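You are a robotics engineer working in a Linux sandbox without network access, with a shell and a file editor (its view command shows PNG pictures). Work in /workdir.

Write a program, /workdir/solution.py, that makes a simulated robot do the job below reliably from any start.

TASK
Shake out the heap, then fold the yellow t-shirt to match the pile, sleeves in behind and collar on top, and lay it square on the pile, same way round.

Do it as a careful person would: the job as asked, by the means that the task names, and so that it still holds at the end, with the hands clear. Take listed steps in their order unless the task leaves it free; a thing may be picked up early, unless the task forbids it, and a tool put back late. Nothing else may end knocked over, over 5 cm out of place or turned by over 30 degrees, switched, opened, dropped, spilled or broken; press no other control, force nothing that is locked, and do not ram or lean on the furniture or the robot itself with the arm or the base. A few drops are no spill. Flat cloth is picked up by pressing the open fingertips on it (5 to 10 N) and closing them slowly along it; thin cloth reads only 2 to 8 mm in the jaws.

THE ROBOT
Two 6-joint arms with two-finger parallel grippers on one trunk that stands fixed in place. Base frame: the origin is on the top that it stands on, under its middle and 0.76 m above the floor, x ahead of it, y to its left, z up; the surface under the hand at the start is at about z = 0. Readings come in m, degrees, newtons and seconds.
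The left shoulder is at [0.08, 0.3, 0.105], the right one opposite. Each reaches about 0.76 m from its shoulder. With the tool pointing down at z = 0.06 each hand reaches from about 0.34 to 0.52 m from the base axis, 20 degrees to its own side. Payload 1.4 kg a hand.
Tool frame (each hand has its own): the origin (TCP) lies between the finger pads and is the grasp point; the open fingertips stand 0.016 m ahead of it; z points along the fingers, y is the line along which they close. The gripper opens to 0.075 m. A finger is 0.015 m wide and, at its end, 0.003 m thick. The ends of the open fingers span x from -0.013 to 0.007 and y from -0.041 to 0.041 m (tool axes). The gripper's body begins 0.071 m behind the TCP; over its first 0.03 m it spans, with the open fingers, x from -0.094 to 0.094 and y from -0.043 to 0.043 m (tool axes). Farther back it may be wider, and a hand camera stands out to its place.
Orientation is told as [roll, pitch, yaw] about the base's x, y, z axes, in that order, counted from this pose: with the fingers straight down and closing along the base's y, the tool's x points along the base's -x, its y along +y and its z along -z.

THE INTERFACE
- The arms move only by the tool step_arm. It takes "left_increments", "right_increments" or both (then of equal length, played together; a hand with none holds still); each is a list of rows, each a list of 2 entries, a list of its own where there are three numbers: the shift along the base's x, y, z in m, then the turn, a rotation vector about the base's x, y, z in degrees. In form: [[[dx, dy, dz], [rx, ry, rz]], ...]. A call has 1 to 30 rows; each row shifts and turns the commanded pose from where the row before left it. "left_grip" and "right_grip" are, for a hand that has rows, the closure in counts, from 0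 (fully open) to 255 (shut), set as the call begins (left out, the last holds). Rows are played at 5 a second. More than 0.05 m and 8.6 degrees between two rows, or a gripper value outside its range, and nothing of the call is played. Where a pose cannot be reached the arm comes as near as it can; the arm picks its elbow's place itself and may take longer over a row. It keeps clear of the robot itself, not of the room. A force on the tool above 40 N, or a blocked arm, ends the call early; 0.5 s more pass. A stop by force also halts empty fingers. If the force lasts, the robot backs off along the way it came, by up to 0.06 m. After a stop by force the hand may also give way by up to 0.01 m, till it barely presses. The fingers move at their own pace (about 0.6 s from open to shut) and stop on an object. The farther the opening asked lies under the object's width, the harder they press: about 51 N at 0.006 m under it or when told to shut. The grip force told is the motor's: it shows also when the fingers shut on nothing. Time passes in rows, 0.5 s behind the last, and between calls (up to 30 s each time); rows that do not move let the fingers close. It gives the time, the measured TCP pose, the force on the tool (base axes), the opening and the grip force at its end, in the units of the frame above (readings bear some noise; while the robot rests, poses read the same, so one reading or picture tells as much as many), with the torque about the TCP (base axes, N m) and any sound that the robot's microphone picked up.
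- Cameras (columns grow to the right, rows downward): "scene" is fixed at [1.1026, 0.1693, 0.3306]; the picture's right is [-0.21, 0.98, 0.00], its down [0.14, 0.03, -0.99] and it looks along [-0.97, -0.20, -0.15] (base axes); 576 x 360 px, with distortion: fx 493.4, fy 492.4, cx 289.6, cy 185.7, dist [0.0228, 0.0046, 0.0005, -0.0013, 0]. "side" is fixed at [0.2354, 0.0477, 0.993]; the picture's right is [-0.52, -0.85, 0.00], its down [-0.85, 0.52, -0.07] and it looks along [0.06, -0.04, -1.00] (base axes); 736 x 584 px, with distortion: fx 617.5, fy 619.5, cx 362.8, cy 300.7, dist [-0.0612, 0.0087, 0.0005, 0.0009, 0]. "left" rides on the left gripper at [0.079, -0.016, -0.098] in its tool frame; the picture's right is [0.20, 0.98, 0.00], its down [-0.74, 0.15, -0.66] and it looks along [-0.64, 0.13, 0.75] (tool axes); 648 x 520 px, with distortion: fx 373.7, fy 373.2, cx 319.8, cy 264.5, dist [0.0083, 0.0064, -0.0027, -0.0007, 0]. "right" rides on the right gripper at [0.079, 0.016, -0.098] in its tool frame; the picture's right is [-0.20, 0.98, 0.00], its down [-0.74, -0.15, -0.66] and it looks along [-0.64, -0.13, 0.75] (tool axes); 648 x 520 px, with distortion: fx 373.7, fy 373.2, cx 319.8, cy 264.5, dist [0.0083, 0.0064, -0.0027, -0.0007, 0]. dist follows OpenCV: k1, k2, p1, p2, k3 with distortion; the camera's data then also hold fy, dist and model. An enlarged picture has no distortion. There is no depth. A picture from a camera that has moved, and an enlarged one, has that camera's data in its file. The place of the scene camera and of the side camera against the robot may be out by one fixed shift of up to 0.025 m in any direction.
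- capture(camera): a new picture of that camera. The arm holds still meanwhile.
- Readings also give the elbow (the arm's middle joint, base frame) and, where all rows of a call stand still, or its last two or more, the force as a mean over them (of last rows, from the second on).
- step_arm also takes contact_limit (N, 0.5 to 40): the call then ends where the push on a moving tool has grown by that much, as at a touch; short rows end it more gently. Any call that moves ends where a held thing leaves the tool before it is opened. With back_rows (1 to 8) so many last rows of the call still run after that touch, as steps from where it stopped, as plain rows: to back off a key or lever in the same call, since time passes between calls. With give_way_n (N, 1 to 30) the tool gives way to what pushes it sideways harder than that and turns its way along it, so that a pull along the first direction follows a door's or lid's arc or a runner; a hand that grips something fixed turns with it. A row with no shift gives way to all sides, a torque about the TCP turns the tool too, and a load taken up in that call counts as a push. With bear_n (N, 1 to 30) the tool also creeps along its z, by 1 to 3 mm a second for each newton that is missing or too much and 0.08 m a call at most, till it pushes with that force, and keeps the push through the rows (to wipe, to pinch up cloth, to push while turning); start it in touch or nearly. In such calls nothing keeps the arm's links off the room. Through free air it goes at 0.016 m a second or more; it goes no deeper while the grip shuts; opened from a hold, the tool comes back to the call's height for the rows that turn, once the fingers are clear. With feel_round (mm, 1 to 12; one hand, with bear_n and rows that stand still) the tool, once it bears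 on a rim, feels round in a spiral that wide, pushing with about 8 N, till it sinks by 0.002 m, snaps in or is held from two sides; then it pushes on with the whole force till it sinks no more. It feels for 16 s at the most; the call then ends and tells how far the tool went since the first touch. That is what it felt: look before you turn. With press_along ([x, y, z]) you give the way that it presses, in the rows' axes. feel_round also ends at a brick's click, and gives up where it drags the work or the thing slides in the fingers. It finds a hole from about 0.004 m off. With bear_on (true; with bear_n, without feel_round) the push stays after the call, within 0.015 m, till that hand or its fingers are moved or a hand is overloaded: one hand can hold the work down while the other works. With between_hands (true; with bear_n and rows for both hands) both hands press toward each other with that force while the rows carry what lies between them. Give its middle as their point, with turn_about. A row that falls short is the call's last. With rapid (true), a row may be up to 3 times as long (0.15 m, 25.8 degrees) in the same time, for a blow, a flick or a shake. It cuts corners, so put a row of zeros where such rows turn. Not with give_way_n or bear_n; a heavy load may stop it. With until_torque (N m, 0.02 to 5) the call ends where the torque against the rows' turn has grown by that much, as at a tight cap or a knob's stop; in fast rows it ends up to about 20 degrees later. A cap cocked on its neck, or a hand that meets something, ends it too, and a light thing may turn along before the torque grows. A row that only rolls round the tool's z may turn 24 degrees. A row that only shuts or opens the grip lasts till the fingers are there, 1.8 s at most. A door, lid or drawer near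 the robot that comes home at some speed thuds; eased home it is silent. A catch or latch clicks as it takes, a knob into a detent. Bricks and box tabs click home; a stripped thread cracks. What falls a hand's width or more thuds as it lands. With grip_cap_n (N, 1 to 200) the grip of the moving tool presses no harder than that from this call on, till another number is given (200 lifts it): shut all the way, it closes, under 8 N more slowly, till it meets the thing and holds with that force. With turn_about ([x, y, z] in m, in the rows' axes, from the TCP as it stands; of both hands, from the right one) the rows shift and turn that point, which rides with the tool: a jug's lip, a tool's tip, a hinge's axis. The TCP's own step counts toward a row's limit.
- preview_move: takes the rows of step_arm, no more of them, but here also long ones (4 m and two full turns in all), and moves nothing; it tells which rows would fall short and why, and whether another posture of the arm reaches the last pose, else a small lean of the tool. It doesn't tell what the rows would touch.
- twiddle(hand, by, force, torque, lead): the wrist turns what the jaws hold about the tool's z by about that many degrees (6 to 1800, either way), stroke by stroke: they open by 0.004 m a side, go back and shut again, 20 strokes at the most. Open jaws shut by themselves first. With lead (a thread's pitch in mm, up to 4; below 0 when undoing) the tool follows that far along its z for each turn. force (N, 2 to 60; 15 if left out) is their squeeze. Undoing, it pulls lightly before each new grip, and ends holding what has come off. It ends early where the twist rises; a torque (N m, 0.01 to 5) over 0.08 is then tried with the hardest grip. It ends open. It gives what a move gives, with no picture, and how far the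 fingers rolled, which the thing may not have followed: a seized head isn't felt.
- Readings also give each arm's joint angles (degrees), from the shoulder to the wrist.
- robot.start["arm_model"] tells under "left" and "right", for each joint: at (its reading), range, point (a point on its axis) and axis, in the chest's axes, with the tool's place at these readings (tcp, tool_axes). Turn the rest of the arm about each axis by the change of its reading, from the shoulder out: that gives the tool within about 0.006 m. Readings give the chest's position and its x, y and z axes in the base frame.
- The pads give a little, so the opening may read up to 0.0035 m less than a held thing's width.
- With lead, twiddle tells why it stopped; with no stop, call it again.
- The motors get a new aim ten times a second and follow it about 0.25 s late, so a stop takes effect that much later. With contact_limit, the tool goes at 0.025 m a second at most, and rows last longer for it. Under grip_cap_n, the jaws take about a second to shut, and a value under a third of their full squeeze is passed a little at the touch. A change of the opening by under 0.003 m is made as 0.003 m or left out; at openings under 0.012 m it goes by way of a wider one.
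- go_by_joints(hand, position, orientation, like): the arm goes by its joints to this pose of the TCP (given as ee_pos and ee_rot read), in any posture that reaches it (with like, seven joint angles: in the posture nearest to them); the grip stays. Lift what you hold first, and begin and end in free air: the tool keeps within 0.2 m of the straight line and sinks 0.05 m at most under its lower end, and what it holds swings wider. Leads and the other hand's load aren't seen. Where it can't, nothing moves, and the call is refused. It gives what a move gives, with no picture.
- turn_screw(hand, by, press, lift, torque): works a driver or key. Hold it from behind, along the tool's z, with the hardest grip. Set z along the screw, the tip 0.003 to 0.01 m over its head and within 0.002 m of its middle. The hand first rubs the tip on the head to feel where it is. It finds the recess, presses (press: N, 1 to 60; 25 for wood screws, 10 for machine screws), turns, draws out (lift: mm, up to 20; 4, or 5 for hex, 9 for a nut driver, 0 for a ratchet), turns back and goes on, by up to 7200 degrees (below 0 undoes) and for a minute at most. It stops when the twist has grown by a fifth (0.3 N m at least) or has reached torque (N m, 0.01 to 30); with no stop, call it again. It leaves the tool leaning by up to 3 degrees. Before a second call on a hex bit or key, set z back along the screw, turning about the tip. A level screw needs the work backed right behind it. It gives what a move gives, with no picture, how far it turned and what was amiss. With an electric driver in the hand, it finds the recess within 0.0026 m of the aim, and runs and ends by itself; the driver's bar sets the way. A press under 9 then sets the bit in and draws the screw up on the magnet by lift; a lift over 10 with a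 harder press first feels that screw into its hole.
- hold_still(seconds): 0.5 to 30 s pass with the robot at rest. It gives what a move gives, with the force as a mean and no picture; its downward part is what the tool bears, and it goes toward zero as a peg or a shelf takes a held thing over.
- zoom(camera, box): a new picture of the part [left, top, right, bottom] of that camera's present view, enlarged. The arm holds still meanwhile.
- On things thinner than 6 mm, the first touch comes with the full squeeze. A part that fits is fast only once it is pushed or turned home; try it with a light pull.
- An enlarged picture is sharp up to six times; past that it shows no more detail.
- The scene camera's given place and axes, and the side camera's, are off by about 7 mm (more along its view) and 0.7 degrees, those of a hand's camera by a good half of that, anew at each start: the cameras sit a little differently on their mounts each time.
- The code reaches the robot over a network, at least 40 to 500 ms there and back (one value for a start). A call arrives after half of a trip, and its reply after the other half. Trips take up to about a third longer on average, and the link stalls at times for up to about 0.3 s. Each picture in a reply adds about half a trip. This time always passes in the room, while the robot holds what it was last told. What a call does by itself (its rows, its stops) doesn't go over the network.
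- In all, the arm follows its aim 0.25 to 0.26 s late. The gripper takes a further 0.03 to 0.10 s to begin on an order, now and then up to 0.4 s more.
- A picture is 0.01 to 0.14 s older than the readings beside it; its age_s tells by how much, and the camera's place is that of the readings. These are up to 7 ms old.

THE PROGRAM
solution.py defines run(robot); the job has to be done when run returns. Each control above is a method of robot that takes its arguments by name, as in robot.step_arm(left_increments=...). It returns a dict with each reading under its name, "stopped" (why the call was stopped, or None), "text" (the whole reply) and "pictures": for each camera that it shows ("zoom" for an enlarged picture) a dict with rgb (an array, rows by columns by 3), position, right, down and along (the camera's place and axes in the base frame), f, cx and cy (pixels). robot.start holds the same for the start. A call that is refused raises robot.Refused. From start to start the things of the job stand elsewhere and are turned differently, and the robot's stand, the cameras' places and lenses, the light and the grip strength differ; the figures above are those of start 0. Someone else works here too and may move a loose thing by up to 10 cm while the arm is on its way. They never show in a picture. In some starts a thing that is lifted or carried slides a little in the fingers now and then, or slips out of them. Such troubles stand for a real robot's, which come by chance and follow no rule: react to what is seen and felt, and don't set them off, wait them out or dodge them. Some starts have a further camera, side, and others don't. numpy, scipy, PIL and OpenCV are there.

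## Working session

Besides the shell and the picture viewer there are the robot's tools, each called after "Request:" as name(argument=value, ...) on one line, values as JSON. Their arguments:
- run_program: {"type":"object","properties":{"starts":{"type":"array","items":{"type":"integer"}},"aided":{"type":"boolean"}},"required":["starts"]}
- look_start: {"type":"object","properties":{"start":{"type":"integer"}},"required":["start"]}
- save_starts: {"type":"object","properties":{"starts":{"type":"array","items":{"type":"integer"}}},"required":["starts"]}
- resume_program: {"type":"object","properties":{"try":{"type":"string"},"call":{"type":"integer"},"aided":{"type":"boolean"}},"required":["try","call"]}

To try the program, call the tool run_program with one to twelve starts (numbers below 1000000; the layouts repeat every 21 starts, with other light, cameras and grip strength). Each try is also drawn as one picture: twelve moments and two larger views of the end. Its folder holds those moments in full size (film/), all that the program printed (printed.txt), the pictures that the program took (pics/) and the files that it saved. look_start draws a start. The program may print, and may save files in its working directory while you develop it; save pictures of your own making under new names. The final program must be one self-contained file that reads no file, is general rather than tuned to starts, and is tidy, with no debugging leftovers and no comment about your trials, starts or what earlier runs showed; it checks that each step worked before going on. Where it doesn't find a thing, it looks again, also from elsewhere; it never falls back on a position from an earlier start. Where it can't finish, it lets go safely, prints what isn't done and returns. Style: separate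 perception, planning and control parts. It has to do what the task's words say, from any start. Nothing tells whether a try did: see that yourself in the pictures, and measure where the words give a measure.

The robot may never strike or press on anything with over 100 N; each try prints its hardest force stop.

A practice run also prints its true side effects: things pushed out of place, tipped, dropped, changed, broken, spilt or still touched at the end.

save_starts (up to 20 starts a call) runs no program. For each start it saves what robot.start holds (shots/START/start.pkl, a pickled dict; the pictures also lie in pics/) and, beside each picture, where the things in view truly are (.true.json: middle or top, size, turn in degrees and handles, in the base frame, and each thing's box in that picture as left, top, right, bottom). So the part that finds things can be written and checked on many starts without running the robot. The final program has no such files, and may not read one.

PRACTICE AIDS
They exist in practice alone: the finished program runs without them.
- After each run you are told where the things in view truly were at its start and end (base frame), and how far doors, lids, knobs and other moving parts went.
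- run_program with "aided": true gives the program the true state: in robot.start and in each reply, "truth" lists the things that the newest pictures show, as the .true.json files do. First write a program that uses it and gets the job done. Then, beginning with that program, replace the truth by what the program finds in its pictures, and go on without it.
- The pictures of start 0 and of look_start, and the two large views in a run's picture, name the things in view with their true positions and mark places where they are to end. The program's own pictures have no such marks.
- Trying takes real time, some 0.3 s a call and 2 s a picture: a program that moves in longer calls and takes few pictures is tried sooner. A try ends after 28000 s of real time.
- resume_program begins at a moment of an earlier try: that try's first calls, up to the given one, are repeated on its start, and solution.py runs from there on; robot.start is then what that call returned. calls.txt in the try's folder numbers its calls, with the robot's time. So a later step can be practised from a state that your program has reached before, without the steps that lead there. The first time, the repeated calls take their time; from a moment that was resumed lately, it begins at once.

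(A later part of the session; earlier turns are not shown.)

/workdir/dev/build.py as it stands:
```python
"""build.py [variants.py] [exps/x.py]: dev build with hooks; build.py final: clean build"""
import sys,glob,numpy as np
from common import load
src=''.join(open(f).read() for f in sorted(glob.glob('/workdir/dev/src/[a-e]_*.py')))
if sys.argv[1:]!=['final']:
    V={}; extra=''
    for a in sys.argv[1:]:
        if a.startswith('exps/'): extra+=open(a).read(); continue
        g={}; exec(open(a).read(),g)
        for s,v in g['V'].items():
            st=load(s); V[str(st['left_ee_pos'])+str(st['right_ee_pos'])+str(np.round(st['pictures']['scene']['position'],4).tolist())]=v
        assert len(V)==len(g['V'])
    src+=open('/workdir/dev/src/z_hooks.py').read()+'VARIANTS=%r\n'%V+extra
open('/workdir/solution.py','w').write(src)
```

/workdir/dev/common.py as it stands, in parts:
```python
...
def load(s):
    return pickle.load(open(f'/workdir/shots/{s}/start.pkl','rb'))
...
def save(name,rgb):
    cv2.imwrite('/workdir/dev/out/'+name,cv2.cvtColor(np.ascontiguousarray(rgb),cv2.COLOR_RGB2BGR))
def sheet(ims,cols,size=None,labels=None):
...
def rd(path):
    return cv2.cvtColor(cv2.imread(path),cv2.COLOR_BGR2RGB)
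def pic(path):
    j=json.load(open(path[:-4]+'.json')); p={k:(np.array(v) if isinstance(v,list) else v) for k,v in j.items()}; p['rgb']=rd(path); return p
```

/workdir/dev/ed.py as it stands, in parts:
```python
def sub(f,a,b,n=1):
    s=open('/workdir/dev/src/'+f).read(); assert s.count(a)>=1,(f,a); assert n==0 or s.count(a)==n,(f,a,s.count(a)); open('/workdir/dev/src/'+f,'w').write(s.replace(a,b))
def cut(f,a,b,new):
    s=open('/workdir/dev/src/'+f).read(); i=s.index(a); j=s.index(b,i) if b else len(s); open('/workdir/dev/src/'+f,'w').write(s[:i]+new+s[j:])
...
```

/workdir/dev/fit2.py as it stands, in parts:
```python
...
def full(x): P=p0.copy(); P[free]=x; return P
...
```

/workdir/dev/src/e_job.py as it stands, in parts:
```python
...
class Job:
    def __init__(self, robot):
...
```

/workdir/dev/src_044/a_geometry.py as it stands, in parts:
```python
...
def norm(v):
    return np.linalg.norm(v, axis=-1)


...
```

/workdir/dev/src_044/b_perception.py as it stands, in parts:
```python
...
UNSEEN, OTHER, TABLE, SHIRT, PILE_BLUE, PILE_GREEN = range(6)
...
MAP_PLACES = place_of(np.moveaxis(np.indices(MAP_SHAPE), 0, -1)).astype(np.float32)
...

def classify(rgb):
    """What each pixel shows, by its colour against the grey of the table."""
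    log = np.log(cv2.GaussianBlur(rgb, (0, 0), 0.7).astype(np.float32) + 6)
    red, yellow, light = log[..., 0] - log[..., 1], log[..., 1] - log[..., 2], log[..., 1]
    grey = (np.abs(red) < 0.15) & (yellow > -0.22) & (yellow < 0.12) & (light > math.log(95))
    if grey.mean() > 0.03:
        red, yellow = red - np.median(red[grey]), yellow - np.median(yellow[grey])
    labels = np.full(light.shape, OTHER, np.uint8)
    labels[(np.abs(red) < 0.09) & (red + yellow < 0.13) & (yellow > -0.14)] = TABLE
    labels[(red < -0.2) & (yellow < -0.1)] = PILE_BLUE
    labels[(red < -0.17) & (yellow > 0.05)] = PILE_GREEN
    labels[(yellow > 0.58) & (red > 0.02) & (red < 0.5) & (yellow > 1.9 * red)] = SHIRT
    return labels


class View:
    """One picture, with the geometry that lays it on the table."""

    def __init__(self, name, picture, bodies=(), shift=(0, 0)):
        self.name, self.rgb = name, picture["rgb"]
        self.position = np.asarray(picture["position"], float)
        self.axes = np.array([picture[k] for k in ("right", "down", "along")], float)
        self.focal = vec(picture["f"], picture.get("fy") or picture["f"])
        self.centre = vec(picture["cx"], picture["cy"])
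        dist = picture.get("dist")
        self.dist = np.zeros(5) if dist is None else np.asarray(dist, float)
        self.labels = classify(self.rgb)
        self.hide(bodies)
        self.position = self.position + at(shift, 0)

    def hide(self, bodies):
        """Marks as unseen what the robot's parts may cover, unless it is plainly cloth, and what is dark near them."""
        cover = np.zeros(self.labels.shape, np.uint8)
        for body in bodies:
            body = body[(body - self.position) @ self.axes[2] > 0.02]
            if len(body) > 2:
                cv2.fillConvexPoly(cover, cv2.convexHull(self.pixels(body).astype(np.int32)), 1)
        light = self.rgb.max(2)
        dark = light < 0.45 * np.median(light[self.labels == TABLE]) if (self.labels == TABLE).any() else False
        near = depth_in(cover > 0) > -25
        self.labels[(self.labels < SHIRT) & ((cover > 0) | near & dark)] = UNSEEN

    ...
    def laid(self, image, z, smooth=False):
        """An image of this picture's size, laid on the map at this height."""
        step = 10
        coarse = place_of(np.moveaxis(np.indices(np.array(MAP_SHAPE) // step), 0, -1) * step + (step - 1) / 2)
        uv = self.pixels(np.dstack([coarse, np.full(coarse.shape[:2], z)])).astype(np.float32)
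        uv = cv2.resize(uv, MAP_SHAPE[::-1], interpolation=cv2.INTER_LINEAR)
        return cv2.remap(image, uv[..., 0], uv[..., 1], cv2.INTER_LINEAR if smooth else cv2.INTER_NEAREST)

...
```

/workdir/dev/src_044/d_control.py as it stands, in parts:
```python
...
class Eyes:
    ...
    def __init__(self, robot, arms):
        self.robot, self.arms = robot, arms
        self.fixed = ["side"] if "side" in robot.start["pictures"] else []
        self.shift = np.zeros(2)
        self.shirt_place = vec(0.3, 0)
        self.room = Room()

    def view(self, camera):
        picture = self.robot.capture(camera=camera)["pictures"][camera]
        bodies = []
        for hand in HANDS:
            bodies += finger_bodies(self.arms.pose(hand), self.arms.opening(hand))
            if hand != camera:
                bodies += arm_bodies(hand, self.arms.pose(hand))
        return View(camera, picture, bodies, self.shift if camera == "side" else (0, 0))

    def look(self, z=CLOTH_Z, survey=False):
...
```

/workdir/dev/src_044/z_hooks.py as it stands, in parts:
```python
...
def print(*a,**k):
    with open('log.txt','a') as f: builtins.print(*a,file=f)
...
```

```bash
cd /workdir/dev; cat src/a_geometry.py; sed -n 328,382p src/b_perception.py; cat ed.py; cat plib2.py
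```

```text
"""Shake out a heaped t-shirt, fold it like those on the pile and lay it on the pile.

The parts, in order: geometry, the arms' model, perception, planning, control and the job.
Lengths are in metres and angles in degrees, in the base frame unless told otherwise.
"""
import itertools
import math
from collections import namedtuple

import cv2
import numpy as np
from scipy import ndimage, optimize
from scipy.spatial.transform import Rotation


# ======================================================================================
# Geometry
# ======================================================================================

def vec(*values):
    return np.array(values, float)


def unit(angle):
    return vec(math.cos(math.radians(angle)), math.sin(math.radians(angle)))


def angle_of(v):
    return math.degrees(math.atan2(v[1], v[0]))


def wrap(angle):
    return (angle + 180.0) % 360.0 - 180.0


def at(xy, z):
    return vec(xy[0], xy[1], z)


def norm(v):
    return np.linalg.norm(v, axis=-1)


def about(axis, angle):
    """Rotation matrices about x, y or z (0, 1, 2), one for each angle."""
    a = np.radians(np.asarray(angle, float))
    i, j = (axis + 1) % 3, (axis + 2) % 3
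    m = np.zeros(a.shape + (3, 3))
    m[..., axis, axis] = 1
    m[..., i, i] = m[..., j, j] = np.cos(a)
    m[..., j, i] = np.sin(a)
    m[..., i, j] = -np.sin(a)
    return m


def resample(points, step):
    """Evenly spaced points along a polyline."""
    points = np.asarray(points, float)
    run_length = np.r_[0, np.cumsum(norm(np.diff(points, axis=0)))]
    s = np.linspace(0, run_length[-1], max(2, int(run_length[-1] / step) + 1))
    return np.stack([np.interp(s, run_length, c) for c in points.T], -1)


class Frame:
    """A place and a direction on the table: u runs along the direction, t to its left."""

    def __init__(self, origin, angle):
        self.origin, self.angle = np.asarray(origin, float), float(angle)
        self.axes = np.stack([unit(angle), unit(angle + 90)])

    def world(self, ut):
        return self.origin + np.asarray(ut, float) @ self.axes

    def local(self, xy):
        return (np.asarray(xy, float) - self.origin) @ self.axes.T

    def ahead(self, u):
        return Frame(self.world((u, 0)), self.angle)


# ======================================================================================
# The arms' model
# ======================================================================================

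HANDS = ("left", "right")
SIDE, OTHER_HAND = {"left": 1, "right": -1}, {"left": "right", "right": "left"}
BASE = {hand: vec(0.06, 0.3 * SIDE[hand]) for hand in HANDS}
POST = vec(-0.04, 0)
DOWN = np.diag([-1.0, 1.0, -1.0])
TIP = vec(-0.003, 0, 0.016)                 # the fingertips, from the TCP (tool axes)
CAMERA, CAMERA_SLANT = vec(0.082, 0, -0.114), 40     # from the fingertips; its lean toward them
WRIST_TO_TIP = vec(0.041, 0, 0.1823)
SHOULDER, UPPER_ARM, FOREARM, WRIST_LINK, ELBOW_BEND = (0.02, 0.105), 0.264, 0.2522, 0.074, 13.75
FULL_REACH = 0.71
JOINT_LIMITS = np.array([[-140, 140], [-80, 118], [24, 170], [-88, 88], [-88, 88], [-118, 118]])
LOOK_JOINTS = {"left": vec(34, -16, 92, 82, -53, -112), "right": vec(-34, -16, 92, 82, 53, 112)}

# Balls (x, y, z, radius) that stand for the upper arm, the forearm, the wrist and the gripper.
ARM_BALLS = (
    [(-0.15, 0, 0, 0.036), (-0.1, 0, 0, 0.036), (-0.05, 0, 0, 0.036), (0, 0.038, 0, 0.038), (0, -0.038, 0, 0.038)],
    [(-0.2, 0.035, 0.04, 0.03), (-0.2, -0.035, 0.04, 0.03), (-0.155, 0, 0.04, 0.034), (-0.11, 0, 0.038, 0.036),
     (-0.06, 0, 0.012, 0.032), (-0.005, 0.035, 0, 0.022), (-0.005, -0.035, 0, 0.022)],
    [(-0.025, 0, 0.076, 0.026), (0.015, 0, 0.09, 0.019), (0, 0, 0.035, 0.024)],
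    [(-0.041, 0, -0.158, 0.025), (-0.041, 0, -0.117, 0.025), (-0.1, 0, -0.104, 0.015), (-0.01, 0.042, -0.092, 0.013),
     (-0.01, -0.042, -0.092, 0.013), (-0.045, 0.022, -0.048, 0.01), (-0.045, -0.022, -0.048, 0.01),
     (0, 0.02, -0.01, 0.012), (0, -0.02, -0.01, 0.012), (0.04, 0, -0.11, 0.012), (0.086, 0, -0.117, 0.02)])
BALL_RADII = np.array([ball[3] for part in ARM_BALLS for ball in part])

Pose = namedtuple("Pose", "tip rot")


def attitude(heading, tilt=0.0, roll=0.0):
    """The tool's axes. The fingers close across the heading; tilt leans them along it."""
    return about(2, heading) @ about(1, -np.asarray(tilt)) @ about(0, roll) @ DOWN


def bearing(hand, point):
    return angle_of(point[:2] - BASE[hand])


def joints_for(hand, tip, rot):
    """Joint angles for one pose or an array of them, and how far they are from their limits."""
    wrist = tip - rot @ WRIST_TO_TIP
    dx, dy = wrist[..., 0] - BASE[hand][0], wrist[..., 1] - BASE[hand][1]
    swing, radius = np.degrees(np.arctan2(dy, dx)), np.hypot(dx, dy)
    local = about(2, -swing) @ rot
    yaw = np.degrees(np.arcsin(np.clip(local[..., 1, 2], -1, 1)))
    pitch = np.arctan2(-local[..., 2, 2], local[..., 0, 2])
    rest = about(2, -yaw) @ about(1, -np.degrees(pitch)) @ local
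    roll = np.degrees(np.arctan2(rest[..., 2, 1], rest[..., 1, 1]))
    out = radius - WRIST_LINK * np.cos(pitch) - SHOULDER[0]
    up = wrist[..., 2] + WRIST_LINK * np.sin(pitch) - SHOULDER[1]
    cosine = (out ** 2 + up ** 2 - UPPER_ARM ** 2 - FOREARM ** 2) / (2 * UPPER_ARM * FOREARM)
    bend = np.arccos(np.clip(cosine, -1, 1))
    shoulder = np.degrees(np.arctan2(out, up)
                          - np.arctan2(FOREARM * np.sin(bend), UPPER_ARM + FOREARM * np.cos(bend)))
    elbow = np.degrees(bend) + ELBOW_BEND
    q = np.stack([swing, shoulder, elbow, np.degrees(pitch) + 90 - shoulder - elbow, yaw, roll], -1)
    margin = np.minimum(q - JOINT_LIMITS[:, 0], JOINT_LIMITS[:, 1] - q).min(-1)
    margin = np.where(cosine > 1, -15 - 50 * (cosine - 1), margin)
    outward = tip[..., :2] - BASE[hand]
    wrist_ahead = (dx * outward[..., 0] + dy * outward[..., 1]) / norm(outward)
    return q, np.minimum(margin, 1000 * (wrist_ahead - 0.07))


def links(hand, q):
    """The places and axes of the elbow's, the forearm's and the wrist's far ends, and the tool's pose."""
    swing, shoulder, elbow, flex, yaw, roll = np.moveaxis(q, -1, 0)
    place = at(BASE[hand], 0) + about(2, swing) @ vec(SHOULDER[0], 0, SHOULDER[1])
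    frames = []
    for length, pitch in ((UPPER_ARM, shoulder - 90), (FOREARM, shoulder + elbow - ELBOW_BEND - 90),
                          (WRIST_LINK, shoulder + elbow + flex - 90)):
        axes = about(2, swing) @ about(1, pitch)
        place = place + length * axes[..., 0]
        frames.append(Pose(place, axes))
    rot = axes @ about(2, yaw) @ about(0, roll) @ about(1, 90)
    return frames + [Pose(place + rot @ WRIST_TO_TIP, rot)]


def balls(hand, tip, rot):
    """The middles of the balls that stand for an arm, in the order of BALL_RADII."""
    frames = links(hand, joints_for(hand, tip, rot)[0])[:3] + [Pose(tip, rot)]
    return np.concatenate([place[..., None, :] + np.array(part)[:, :3] @ np.swapaxes(axes, -1, -2)
                           for (place, axes), part in zip(frames, ARM_BALLS)], -2)


def clearance(left, right):
    """The gap between the two arms, from their balls."""
    gaps = norm(left[..., :, None, :] - right[..., None, :, :]) - BALL_RADII[:, None] - BALL_RADII
    return gaps.min((-1, -2))


def from_foot(hand, point):
    return np.hypot(norm(point[..., :2] - BASE[hand]), np.maximum(point[..., 2] - 0.09, 0))


def strain(hand, tip, rot, floor=0.0):
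    """Zero for a pose that is well in reach, with the gripper's body clear of the arms' feet,
    of the post between the arms and of what lies under it; else how far the pose is from that."""
    camera = tip + rot @ CAMERA
    body = tip + rot @ vec(-0.02, 0, -0.12)
    lowest = tip[..., 2] - 0.087 * rot[..., 2, 2] - 0.094 * np.abs(rot[..., 2, 0]) - 0.043 * np.abs(rot[..., 2, 1])
    intrusion = np.maximum.reduce([0.125 - from_foot(hand, camera), 0.16 - from_foot(hand, body),
                                   0.1 - from_foot(OTHER_HAND[hand], camera), 0.13 - from_foot(OTHER_HAND[hand], body),
                                   0.085 - norm(camera[..., :2] - POST),
                                   0.13 - norm(body[..., :2] - POST),
                                   floor + 0.004 - lowest])
    return np.maximum(4 - joints_for(hand, tip, rot)[1], 0) + 300 * np.maximum(intrusion, 0)


def leant(hand, tip, rot):
    """The pose, with the tool leant toward or away from the arm's foot by as little as it needs."""
    if joints_for(hand, tip, rot)[1] >= 4:
        return Pose(tip, rot)
    b = bearing(hand, tip)
    leans = np.arange(-40, 141.0)
    rots = about(2, b) @ about(1, -leans) @ about(2, -b) @ rot
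    return Pose(tip, rots[(np.minimum(joints_for(hand, tip, rots)[1], 4) - 0.01 * np.abs(leans)).argmax()])


def highest(hand, place, wished):
    """The wished height, or as much of it as the arm reaches over that place."""
    out = norm(place - BASE[hand]) - SHOULDER[0]
    return min(wished, SHOULDER[1] + math.sqrt(max(FULL_REACH ** 2 - (out + 0.02) ** 2, 0.0)))


def finger_bodies(pose, opening):
    """Points whose convex hulls hold the two fingers and the front of the gripper."""
    sections = ((0.0185, (-0.013, 0.009), 0.005), (-0.05, (-0.022, 0.019), 0.021), (-0.07, (-0.025, 0.021), 0.024))
    parts = [[(x, side * (opening / 2 + y), z) for z, xs, wide in sections for x in xs for y in (-0.002, wide)]
             for side in (1, -1)]
    parts.append([(x, y, z) for x in (-0.02, 0.024) for y in (-0.047, 0.047) for z in (-0.069, -0.085)])
    return [pose.tip + (np.array(part) - TIP) @ pose.rot.T for part in parts]


def arm_bodies(hand, pose):
    """Points whose convex hulls hold an arm's links, its gripper and its camera."""
    elbow, flex, wrist, _ = (link.tip for link in links(hand, joints_for(hand, *pose)[0]))
    shoulder = at(BASE[hand], SHOULDER[1])
    palm, camera = (pose.tip + pose.rot @ p for p in (vec(0, 0, -0.1), CAMERA))
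    ball = np.array([d for d in np.ndindex(3, 3, 3) if d != (1, 1, 1)]) - 1.0
    ball /= norm(ball)[:, None]
    rods = ((shoulder, elbow, 0.06), (elbow, flex, 0.06), (flex, wrist, 0.06), (wrist, palm, 0.065),
            (palm, camera, 0.03))
    return [np.vstack([start + radius * ball, end + radius * ball]) for start, end, radius in rods]


def collar_tips(collar):
    frame = collar.frame
    return [Corner(collar.merit, frame.world((0.01, side * 0.054)), (frame.angle, frame.angle - side * 90))
            for side in (1, -1)]


# A straight stretch of the border. merit: how like the hem it is; ends: left and right, looking into the cloth.
Edge = namedtuple("Edge", "merit ends")


def find_edges(scene, collar):
    """The border's straight stretches of about the hem's length, the one most like the hem first.
    The collar is None if it does not show."""
    border, shade = smooth_border(scene), shade_of(scene.light, scene.shirt)
    inward = inward_along(scene, border)
    polygon = cv2.approxPolyDP(border.astype(np.float32), 0.006, True)[:, 0]
    edges = []
    for first, last in itertools.permutations([norm(border - p).argmin() for p in polygon], 2):
        index = (first + np.arange((last - first) % len(border) + 1)) % len(border)
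        ends = border[[first, last]]
        length, chord = norm(ends[1] - ends[0]), Frame(ends[0], angle_of(ends[1] - ends[0]))
        crooked = np.abs(chord.local(border[index])[:, 1]).max()
        if not 0.2 < length < 0.36 or crooked > 0.03 or len(index) * CELL > 1.2 * length:
            continue
        sense = 1 if inward[index].sum(0) @ chord.axes[1] > 0 else -1
        into = sense * chord.axes[1]
        beyond = border[[first - 18, (last + 18) % len(border)]] - ends
        turns = np.degrees(np.arctan2(beyond @ into, (beyond @ chord.axes[0]) * (-1, 1)))
        stitch = max(np.median(sample(shade, border[index[5:-5]] + d * into)) for d in np.arange(0.009, 0.014, 0.0015))
        merit = (np.clip(turns / 80, -1, 1).sum() - abs(length - 0.29) / 0.2 - crooked / 0.04
                 + 0.5 * np.clip(stitch / 0.02, 0, 1))
        if collar:
            merit += np.clip((collar.frame.local(ends.mean(0))[0] - 0.27) / 0.08, -2, 0.5)
        edges.append(Edge(merit, ends[::sense]))
    return sorted(edges, key=lambda edge: -edge.merit)


Folded = namedtuple("Folded", "frame seen misfit sure")


def find_folded(mask, hidden, light, angles=range(0, 360, 30)):
    """A folded shirt's frame, the share of its outline that is seen, the misfit there, and
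    whether its neckline bears the direction out."""
    depth, known = depth_in(mask) * CELL, (~grown(hidden, 3)).astype(np.float32)

    def frame_at(x):
        return Frame(Frame(x[:2] * 0.01, x[2] * 3).world(-FOLDED_MIDDLE), x[2] * 3)

    def gaps(x):
        outline = frame_at(x).world(FOLDED_OUTLINE)
        seen = sample(known, outline)
        return np.r_[np.arctan(sample(depth, outline) / 0.008) * seen, 0.6 * (1 - seen)]

def sub(f,a,b,n=1):
    s=open('/workdir/dev/src/'+f).read(); assert s.count(a)>=1,(f,a); assert n==0 or s.count(a)==n,(f,a,s.count(a)); open('/workdir/dev/src/'+f,'w').write(s.replace(a,b))
def cut(f,a,b,new):
    s=open('/workdir/dev/src/'+f).read(); i=s.index(a); j=s.index(b,i) if b else len(s); open('/workdir/dev/src/'+f,'w').write(s[:i]+new+s[j:])
G,P,C,D,J,Z='a_geometry.py','b_perception.py','c_planning.py','d_control.py','e_job.py','z_hooks.py'
import sys,glob,re,types; sys.path.insert(0,'/workdir')
from common import *
import solution as m
def scene_of(tag):
    r,rest=tag.split('/'); s,n=rest.split(':'); d=f'/workdir/runs/{r}_start{s}'
    im=rd(f'{d}/map_{int(n):03d}.png'); z=np.load(f'{d}/lab_{int(n):03d}.npz')
    sc=m.Scene.__new__(m.Scene); sc.labels=z['labels']; sc.z=float(z['z']); sc.light=im.mean(2).astype(np.float32); sc.views=[]
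    sc.shirt=m.shirt_in(sc.labels,m.vec(0.35,0)); sc.depth=m.depth_in(sc.shirt)*m.CELL; sc.points=m.MAP_PLACES[sc.shirt].astype(float)
    sc.centre,sc.area=sc.points.mean(0),len(sc.points)*m.CELL**2; sc.border=m.place_of(m.border_of(sc.shirt)); sc.seen=np.ones(len(sc.border),bool); sc.im=im
    room=m.Room(); room.labels=z['room'].copy() if 'room' in z else room.labels; room.learn(sc); return sc,room
def tile(sc,text,W=200,box=(0.08,0.66,-0.33,0.25)):
    x0,x1,y0,y1=box; im=sc.im[int((x0+0.1)/0.002):int((x1+0.1)/0.002),int((y0+0.7)/0.002):int((y1+0.7)/0.002)][::-1,::-1]
    im=cv2.resize(im,(W,W),interpolation=cv2.INTER_AREA).astype(np.float32); im=np.clip(im*215/np.percentile(im,99),0,255).astype(np.uint8).copy()
    for k,t in enumerate(text.split('\n')): cv2.putText(im,t,(2,12+13*k),0,0.42,(255,0,0),1)
    return im
```

```bash
cd /workdir/dev; cat common.py; ls ../runs/044_start87/pics | tail -20; ls ../shots | wc -l; ls ../shots | head -80 | tr '\n' ' '; ls ../runs | wc -l; grep -n "find_pile\|PERFORM\|pic " ../runs/044_start87/log.txt | tail -30
```

```text
import pickle, json, numpy as np, cv2, os
def load(s):
    return pickle.load(open(f'/workdir/shots/{s}/start.pkl','rb'))
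def truth(s,cam='side'):
    return json.load(open(f'/workdir/shots/{s}/pics/000_{cam}.true.json'))['things']
def save(name,rgb):
    cv2.imwrite('/workdir/dev/out/'+name,cv2.cvtColor(np.ascontiguousarray(rgb),cv2.COLOR_RGB2BGR))
def sheet(ims,cols,size=None,labels=None):
    if size is None: size=ims[0].shape[1::-1]
    rows=(len(ims)+cols-1)//cols
    out=np.zeros((rows*size[1],cols*size[0],3),np.uint8)
    for i,im in enumerate(ims):
        if im.ndim==2: im=np.dstack([im]*3)
        t=cv2.resize(im,size,interpolation=cv2.INTER_AREA)
        if labels is not None: cv2.putText(t,str(labels[i]),(4,16),0,0.55,(255,0,0),2)
        out[i//cols*size[1]:(i//cols+1)*size[1],i%cols*size[0]:(i%cols+1)*size[0]]=t
    return out
def project(p,X):
    X=np.asarray(X,float); d=X-p['position']
    z=d@p['along']; x=(d@p['right'])/z; y=(d@p['down'])/z
    if p.get('dist') is not None:
        k1,k2,p1,p2,k3=p['dist']; r2=x*x+y*y
        s=1+k1*r2+k2*r2*r2+k3*r2**3
        x,y=x*s+2*p1*x*y+p2*(r2+2*x*x), y*s+p1*(r2+2*y*y)+2*p2*x*y
    return np.stack([p['f']*x+p['cx'],p.get('fy',p['f'])*y+p['cy']],-1)
def topview(p,z=0,xr=(-0.2,0.8),yr=(-0.75,0.75),res=0.003):
    xs=np.arange(xr[1],xr[0],-res); ys=np.arange(yr[1],yr[0],-res)
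    Y,X=np.meshgrid(ys,xs)
    uv=project(p,np.stack([X,Y,np.full_like(X,z)],-1)).astype(np.float32)
    return cv2.remap(p['rgb'],uv[...,0],uv[...,1],cv2.INTER_LINEAR)
def rd(path):
    return cv2.cvtColor(cv2.imread(path),cv2.COLOR_BGR2RGB)
def pic(path):
    j=json.load(open(path[:-4]+'.json')); p={k:(np.array(v) if isinstance(v,list) else v) for k,v in j.items()}; p['rgb']=rd(path); return p
073_side.json
073_side.png
076_right.json
076_right.png
079_right.json
079_right.png
081_left.json
081_left.png
083_left.json
083_left.png
086_right.json
086_right.png
089_right.json
089_right.png
092_right.json
092_right.png
094_right.json
094_right.png
096_scene.json
096_scene.png
54
0 1 10 1000 11 12 123456 13 14 15 16 17 18 19 2 20 21 22 23 2345 24 25 26 27 28 29 3 30 31 32 33 34 35 36 37 38 39 4 40404 45 5 50 500001 56 6 60 654321 66 7 77 77777 8 9 999999 232
13:[6] pic right
22:[14] pic side
28:    PERFORM ends back_up True t 31
30:[16] pic left
32:[17] pic right
44:[28] pic side
51:    PERFORM hem back_up True t 58
53:[30] pic left
55:[31] pic right
67:[42] pic side
74:    PERFORM halve back_up False t 86
76:[44] pic left
78:[45] pic right
89:[55] pic side
93:    find_pile [([0.321,-0.425],32.1),0.3672,0.0009,True]
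95:[57] pic side
96:    find_pile [([0.321,-0.423],31.5),0.5547,0.0013,True]
99:[60] pic right
101:[62] pic right
102:    find_pile None
104:[64] pic left
106:[66] pic left
108:    find_pile None
110:[69] pic right
112:[71] pic right
114:    find_pile None
116:[74] pic right
118:[76] pic right
120:    find_pile None
122:[78] pic scene
```

```bash
cd /workdir/dev; cat > t50.py <<'E'
# colour statistics of the table in all start pictures: how far does the cast go?
from plib2 import *
import math
def chroma(rgb):
    log=np.log(cv2.GaussianBlur(rgb,(0,0),0.7).astype(np.float32)+6)
    return log[...,0]-log[...,1],log[...,1]-log[...,2],log[...,1]
rows=[]
for s in sorted(map(int,os.listdir('../shots'))):
    st=load(s)
    for cam in ('left','right','side'):
        if cam not in st['pictures']: print(s,'no',cam); continue
        r,y,l=chroma(st['pictures'][cam]['rgb'])
        ok=(l>math.log(80))&(y<0.45)
        H,xe,ye=np.histogram2d(r[ok],y[ok],bins=(np.arange(-0.8,0.8,0.02),np.arange(-0.8,0.8,0.02)))
        H=cv2.GaussianBlur(H,(0,0),1); i,j=np.unravel_index(H.argmax(),H.shape)
        rows.append((s,cam,xe[i]+.01,ye[j]+.01,np.exp(np.median(l[ok&(abs(r-xe[i])<.05)&(abs(y-ye[j])<.05)]))))
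for cam in ('left','right','side'):
    a=np.array([x[2:] for x in rows if x[1]==cam]); print(cam,a.min(0).round(2),a.max(0).round(2),a.std(0).round(3))
print([(x[0],x[1],round(x[2],2),round(x[3],2)) for x in rows if abs(x[2])>0.1 or abs(x[3]+0.05)>0.1])
ims=[rd(f) for f in sorted(glob.glob('../runs/044_start87/pics/*_right.png'))][-8:]
pal=np.array([[0,0,0],[255,0,255],[200,200,200],[255,220,0],[0,80,255],[0,200,0]],np.uint8)
save('m.png',sheet(ims+[pal[m.classify(i)] for i in ims],8,(200,160)))
r,y,l=chroma(ims[-1]); 
ok=(l>math.log(80)); H,xe,ye=np.histogram2d(r[ok],y[ok],bins=(np.arange(-0.8,0.8,0.04),np.arange(-0.8,1.2,0.04)))
for k in np.argsort(-H.ravel())[:12]:
    i,j=np.unravel_index(k,H.shape); print(round(xe[i]+.02,2),round(ye[j]+.02,2),H[i,j])
E
PYTHONPATH=. python3 t50.py
```

```text
Traceback (most recent call last):
  File "/workdir/dev/t50.py", line 2, in <module>
    from plib2 import *
  File "/workdir/dev/plib2.py", line 2, in <module>
    from common import *
  File "/workdir/dev/common.py", line 1, in <module>
    import pickle, json, numpy as np, cv2, os
ModuleNotFoundError: No module named 'cv2'
```

View /workdir/dev/out/m.png

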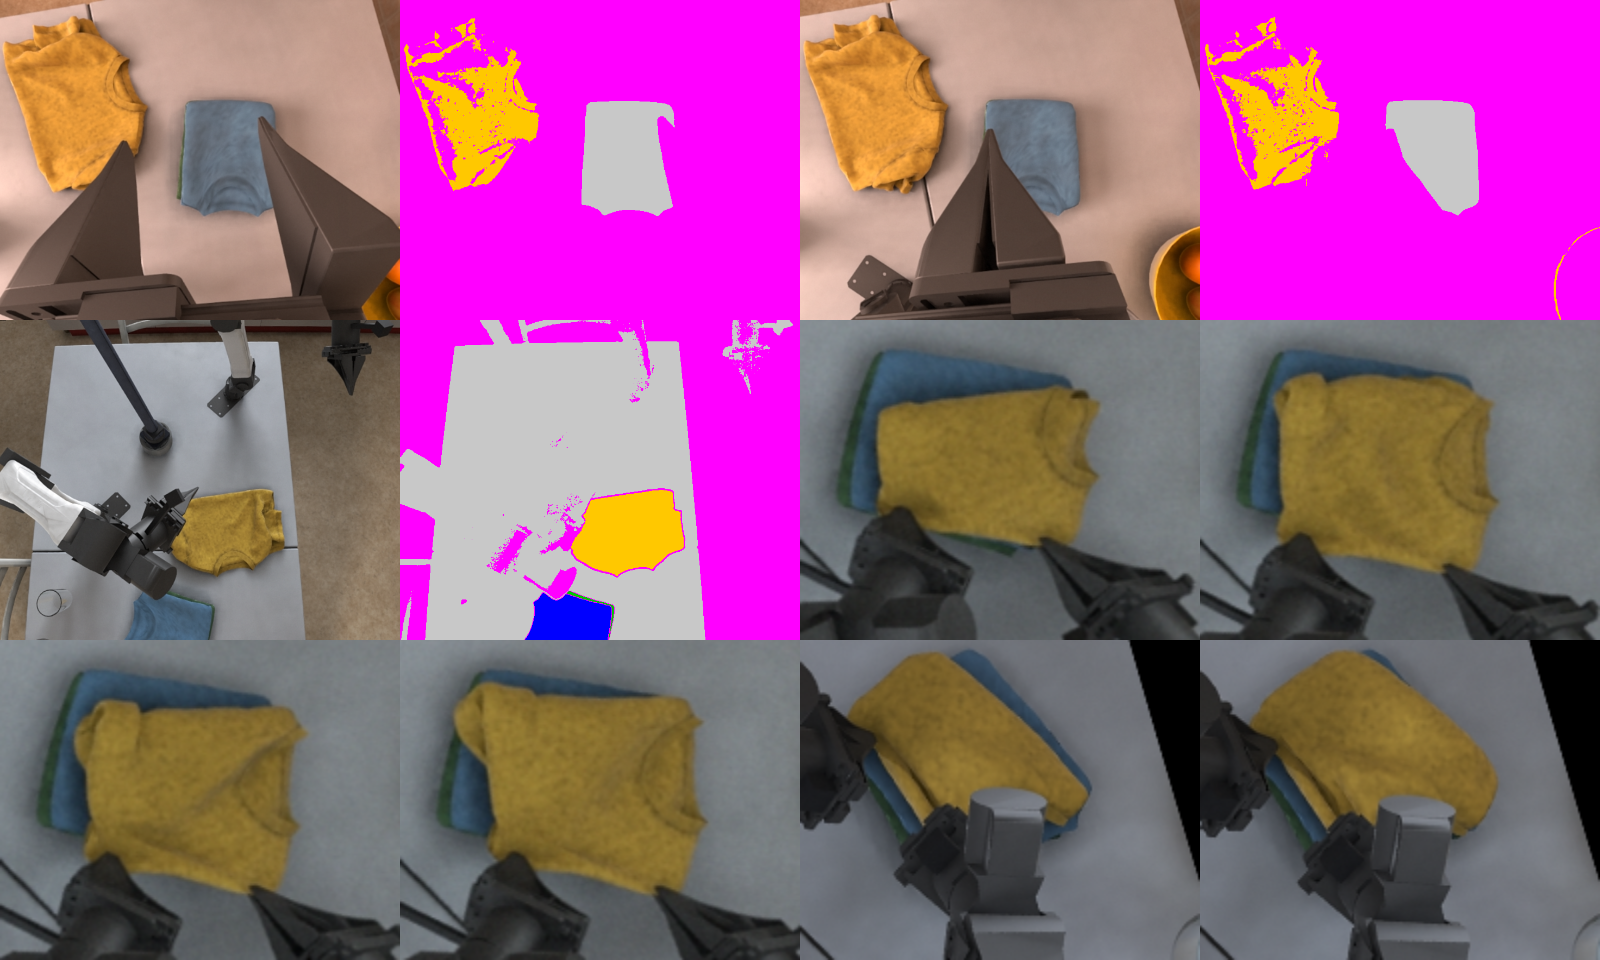

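```bash
cd /workdir/dev; echo $PYTHONPATH; python3 t50.py
```

```text
left [ -0.31  -0.19 109.  ] [1.70e-01 2.70e-01 2.03e+02] [ 0.095  0.113 21.761]
right [ -0.13  -0.13 125.  ] [5.00e-02 3.00e-02 2.24e+02] [ 0.03   0.034 23.432]
side [-9.00e-02 -1.30e-01  1.14e+02] [1.10e-01 1.50e-01 2.01e+02] [ 0.036  0.045 18.184]
[(0, 'left', np.float64(0.13), np.float64(0.19)), (1, 'left', np.float64(0.09), np.float64(0.17)), (3, 'left', np.float64(0.15), np.float64(0.17)), (6, 'side', np.float64(0.11), np.float64(0.15)), (7, 'left', np.float64(0.11), np.float64(0.19)), (11, 'left', np.float64(0.11), np.float64(0.19)), (12, 'left', np.float64(0.13), np.float64(0.19)), (13, 'left', np.float64(0.11), np.float64(0.17)), (16, 'left', np.float64(0.05), np.float64(0.11)), (17, 'left', np.float64(0.13), np.float64(0.15)), (18, 'left', np.float64(0.11), np.float64(0.11)), (20, 'left', np.float64(0.07), np.float64(0.17)), (21, 'left', np.float64(0.11), np.float64(0.15)), (22, 'left', np.float64(0.15), np.float64(0.19)), (23, 'left', np.float64(-0.31), np.float64(-0.19)), (24, 'left', np.float64(0.09), np.float64(0.13)), (24, 'right', np.float64(-0.13), np.float64(-0.13)), (25, 'left', np.float64(-0.25), np.float64(-0.15)), (28, 'left', np.float64(0.07), np.float64(0.13)), (32, 'left', np.float64(0.07), np.float64(0.13)), (33, 'left', np.float64(0.17), np.float64(0.27)), (33, 'side', np.float64(0.01), np.float64(0.05)), (34, 'left', np.float64(0.13), np.float64(0.19)), (35, 'left', np.float64(-0.11), np.float64(-0.09)), (37, 'left', np.float64(0.05), np.float64(0.15)), (38, 'left', np.float64(0.11), np.float64(0.15)), (45, 'left', np.float64(0.13), np.float64(0.21)), (50, 'left', np.float64(-0.11), np.float64(-0.05)), (60, 'left', np.float64(0.09), np.float64(0.17)), (66, 'left', np.float64(0.11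), np.float64(0.21)), (1000, 'left', np.float64(0.13), np.float64(0.21)), (40404, 'left', np.float64(0.15), np.float64(0.23)), (123456, 'left', np.float64(0.07), np.float64(0.13)), (500001, 'left', np.float64(0.09), np.float64(0.19)), (654321, 'left', np.float64(0.07), np.float64(0.09)), (999999, 'left', np.float64(0.11), np.float64(0.19))]
0.34 0.3 79993.0
0.18 0.1 56080.0
0.18 0.06 44653.0
0.22 0.1 27282.0
0.34 0.34 23199.0
0.42 0.98 12923.0
0.42 0.94 12082.0
0.3 0.26 8928.0
0.38 0.94 8494.0
0.3 0.3 8443.0
0.34 0.26 5272.0
0.38 0.9 4831.0
```

```bash
cd /workdir/dev; cat > t51.py <<'E'
from plib2 import *
import math,random
from multiprocessing import Pool
def chroma(rgb):
    log=np.log(cv2.GaussianBlur(rgb,(0,0),0.7).astype(np.float32)+6)
    return log[...,0]-log[...,1],log[...,1]-log[...,2],log[...,1]
def one(f):
    rgb=rd(f); red,yellow,light=chroma(rgb)
    grey=(np.abs(red)<0.15)&(yellow>-0.22)&(yellow<0.12)&(light>math.log(95))
    old=(np.median(red[grey]),np.median(yellow[grey])) if grey.mean()>0.03 else (0,0)
    h,w=red.shape; b=rgb[int(0.92*h):,int(0.35*w):int(0.65*w)].reshape(-1,3).astype(float); med=np.median(b,0)
    lg=np.log(med+6)
    return f,old,(lg[0]-lg[1],lg[1]-lg[2]),med[1],grey.mean(),np.exp(np.median(light[grey])) if grey.any() else 0
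fs=sorted(glob.glob('../runs/04[0-4]_start*/pics/*_left.png')+glob.glob('../runs/04[0-4]_start*/pics/*_right.png')+glob.glob('../runs/03[5-9]_start*/pics/*_right.png')+glob.glob('../shots/*/pics/*_left.png')+glob.glob('../shots/*/pics/*_right.png'))
print(len(fs))
with Pool(4) as p: R=p.map(one,fs)
pickle.dump(R,open('out/wb.pkl','wb'))
o=np.array([r[1] for r in R]); g=np.array([r[2] for r in R]); d=o-g
print('old',np.percentile(o,[0,1,5,50,95,99,100],axis=0).round(2).T); print('grip',np.percentile(g,[0,1,5,50,95,99,100],axis=0).round(2).T); print('diff',np.percentile(d,[0,1,5,50,95,99,100],axis=0).round(2).T)
print('grip light',np.percentile([r[3] for r in R],[0,1,50,99,100]),'share',np.percentile([r[4] for r in R],[0,1,5,50]))
k=np.argsort(-np.abs(d-np.median(d,0)).max(1))[:32]
pal=np.array([[0,0,0],[255,0,255],[200,200,200],[255,220,0],[0,80,255],[0,200,0]],np.uint8)
ims=[];L=[]
for i in k: im=rd(R[i][0]); ims+=[im,pal[m.classify(im)]]; L+=[R[i][0][8:20].replace('_start','/'),str(d[i].round(2))]
save('m.png',sheet(ims,8,(200,160),L))
E
nproc; time python3 t51.py
```

```text
2
1229
old [[-0.14 -0.13 -0.08 -0.02  0.03  0.07  0.12]
 [-0.13 -0.12 -0.08 -0.02  0.03  0.08  0.11]]
grip [[-0.15 -0.12 -0.07  0.    0.08  0.19  0.26]
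 [-0.13 -0.1  -0.06  0.    0.1   0.17  0.27]]
diff [[-0.32 -0.15 -0.08 -0.02  0.02  0.07  0.13]
 [-0.26 -0.19 -0.1  -0.03  0.02  0.09  0.17]]
grip light [ 18.    23.28  50.    94.   163.  ] share [0.         0.03706909 0.13106244 0.41583571]
real	0m18.850s
user	0m33.751s
sys	0m1.377s
```

View /workdir/dev/out/m.png

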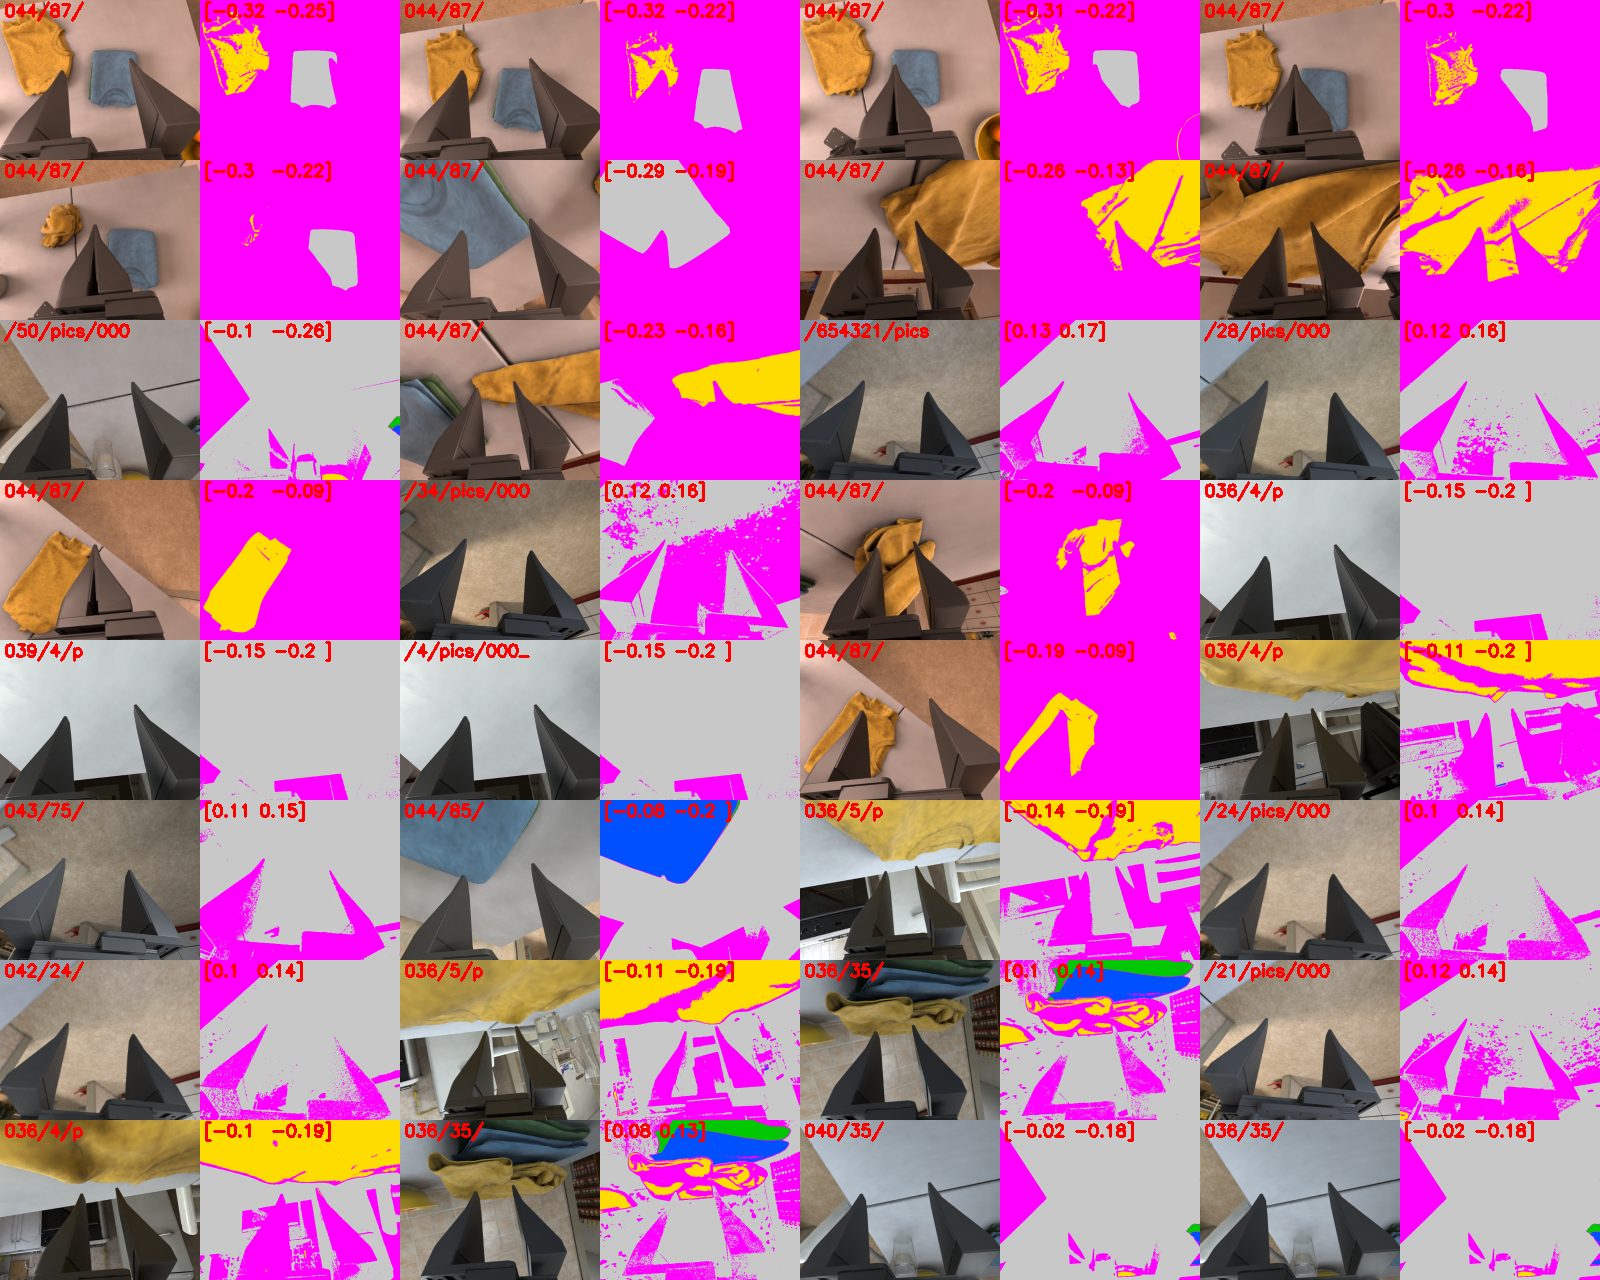

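```bash
cd /workdir/dev; cp -r src src_044b; cat > e1.py <<'E'
from ed import *
cut(P,'def classify(rgb):','    labels = np.full(light.shape','''def hues(rgb):
    """How much redder than green and how much greener than blue colours are."""
    return -np.diff(np.log(rgb.astype(np.float32) + 6), axis=-1)


def classify(rgb, tint):
    """What each pixel shows, by its colour against the grey of the table, which has about this tint."""
    red, yellow = np.moveaxis(hues(cv2.GaussianBlur(rgb, (0, 0), 0.7)) - tint, -1, 0)
    grey = (np.abs(red) < 0.09) & (np.abs(yellow) < 0.11) & (rgb[..., 1] > 90)
    if grey.mean() > 0.03:
        red, yellow = red - np.median(red[grey]), yellow - np.median(yellow[grey])
''')
sub(P,'labels = np.full(light.shape, OTHER, np.uint8)','labels = np.full(red.shape, OTHER, np.uint8)')
sub(P,'def __init__(self, name, picture, bodies=(), shift=(0, 0)):','def __init__(self, name, picture, bodies=(), shift=(0, 0), tint=None):')
sub(P,'''        self.labels = classify(self.rgb)
''','''        self.tint = self.table_tint() if tint is None else tint
        self.labels = classify(self.rgb, self.tint)
''')
sub(P,'''    def hide(self, bodies):''','''    def table_tint(self):
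        """The hues that the camera gives to the palest part of what lies just ahead of the robot."""
        colours = self.laid(self.rgb, 0)[norm(MAP_PLACES - (0.25, 0)) < 0.22]
        paleness = colours.min(1)
        return np.median(hues(colours[paleness >= 0.8 * np.percentile(paleness, 95)]), 0)

    def hide(self, bodies):''')
sub(D,'''        self.shift = np.zeros(2)
''','''        self.shift, self.tints = np.zeros(2), {}
''')
sub(D,'''        return View(camera, picture, bodies, self.shift if camera == "side" else (0, 0))
''','''        view = View(camera, picture, bodies, self.shift if camera == "side" else (0, 0), self.tints.get(camera))
        self.tints[camera] = view.tint
        return view
''')
E
python3 e1.py; python3 build.py final; cat > t52.py <<'E'
from plib2 import *
import math
from multiprocessing import Pool
def old(rgb):
    log = np.log(cv2.GaussianBlur(rgb, (0, 0), 0.7).astype(np.float32) + 6)
    red, yellow, light = log[..., 0] - log[..., 1], log[..., 1] - log[..., 2], log[..., 1]
    grey = (np.abs(red) < 0.15) & (yellow > -0.22) & (yellow < 0.12) & (light > math.log(95))
    if grey.mean() > 0.03:
        red, yellow = red - np.median(red[grey]), yellow - np.median(yellow[grey])
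    labels = np.full(light.shape, m.OTHER, np.uint8)
    labels[(np.abs(red) < 0.09) & (red + yellow < 0.13) & (yellow > -0.14)] = m.TABLE
    labels[(red < -0.2) & (yellow < -0.1)] = m.PILE_BLUE
    labels[(red < -0.17) & (yellow > 0.05)] = m.PILE_GREEN
    labels[(yellow > 0.58) & (red > 0.02) & (red < 0.5) & (yellow > 1.9 * red)] = m.SHIRT
    return labels
def one(d):
    out=[]
    for cam in ('side','left','right'):
        fs=[f for f in sorted(glob.glob(d+'/pics/*_%s.png'%cam)) if '/000_' not in f]
        if not fs: continue
        p=pic(fs[0]); tint=m.View(cam,p).tint
        for f in fs:
            rgb=rd(f); a,b=old(rgb),m.classify(rgb,tint)
            out.append((f,tint,((a!=b)&((a>2)|(b>2))).mean(),(a!=b).mean()))
    return out
ds=sorted(glob.glob('../runs/04[1-4]_start*'))
with Pool(2) as p: R=sum(p.map(one,ds),[])
print(len(R),np.percentile([r[1] for r in R],[0,5,50,95,100],axis=0).round(2).T)
print(np.percentile([r[2] for r in R],[50,90,99,100]).round(4),np.percentile([r[3] for r in R],[50,90,99,100]).round(3))
pal=np.array([[0,0,0],[255,0,255],[200,200,200],[255,220,0],[0,80,255],[0,200,0]],np.uint8)
sel=[r for r in sorted(R,key=lambda r:-r[2]) if 'start87' in r[0]][:3]+[r for r in sorted(R,key=lambda r:-r[2]) if 'start87' not in r[0]][:6]+[r for r in sorted(R,key=lambda r:-r[3]) if 'start87' not in r[0]][:6]
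ims=[];L=[]
for r in sel: im=rd(r[0]); ims+=[im,pal[old(im)],pal[m.classify(im,r[1])]]; L+=[r[0][8:].replace('_start','/').replace('/pics',''),'old','new']
save('m.png',sheet(ims,9,(170,136),L))
E
time python3 t52.py
```

```text
879 [[-0.15 -0.08 -0.04  0.02  0.18]
 [-0.13 -0.08 -0.03  0.02  0.08]]
[0.     0.0014 0.0479 0.1404] [0.    0.01  0.433 0.87 ]
real	0m26.250s
user	0m43.860s
sys	0m2.023s
```

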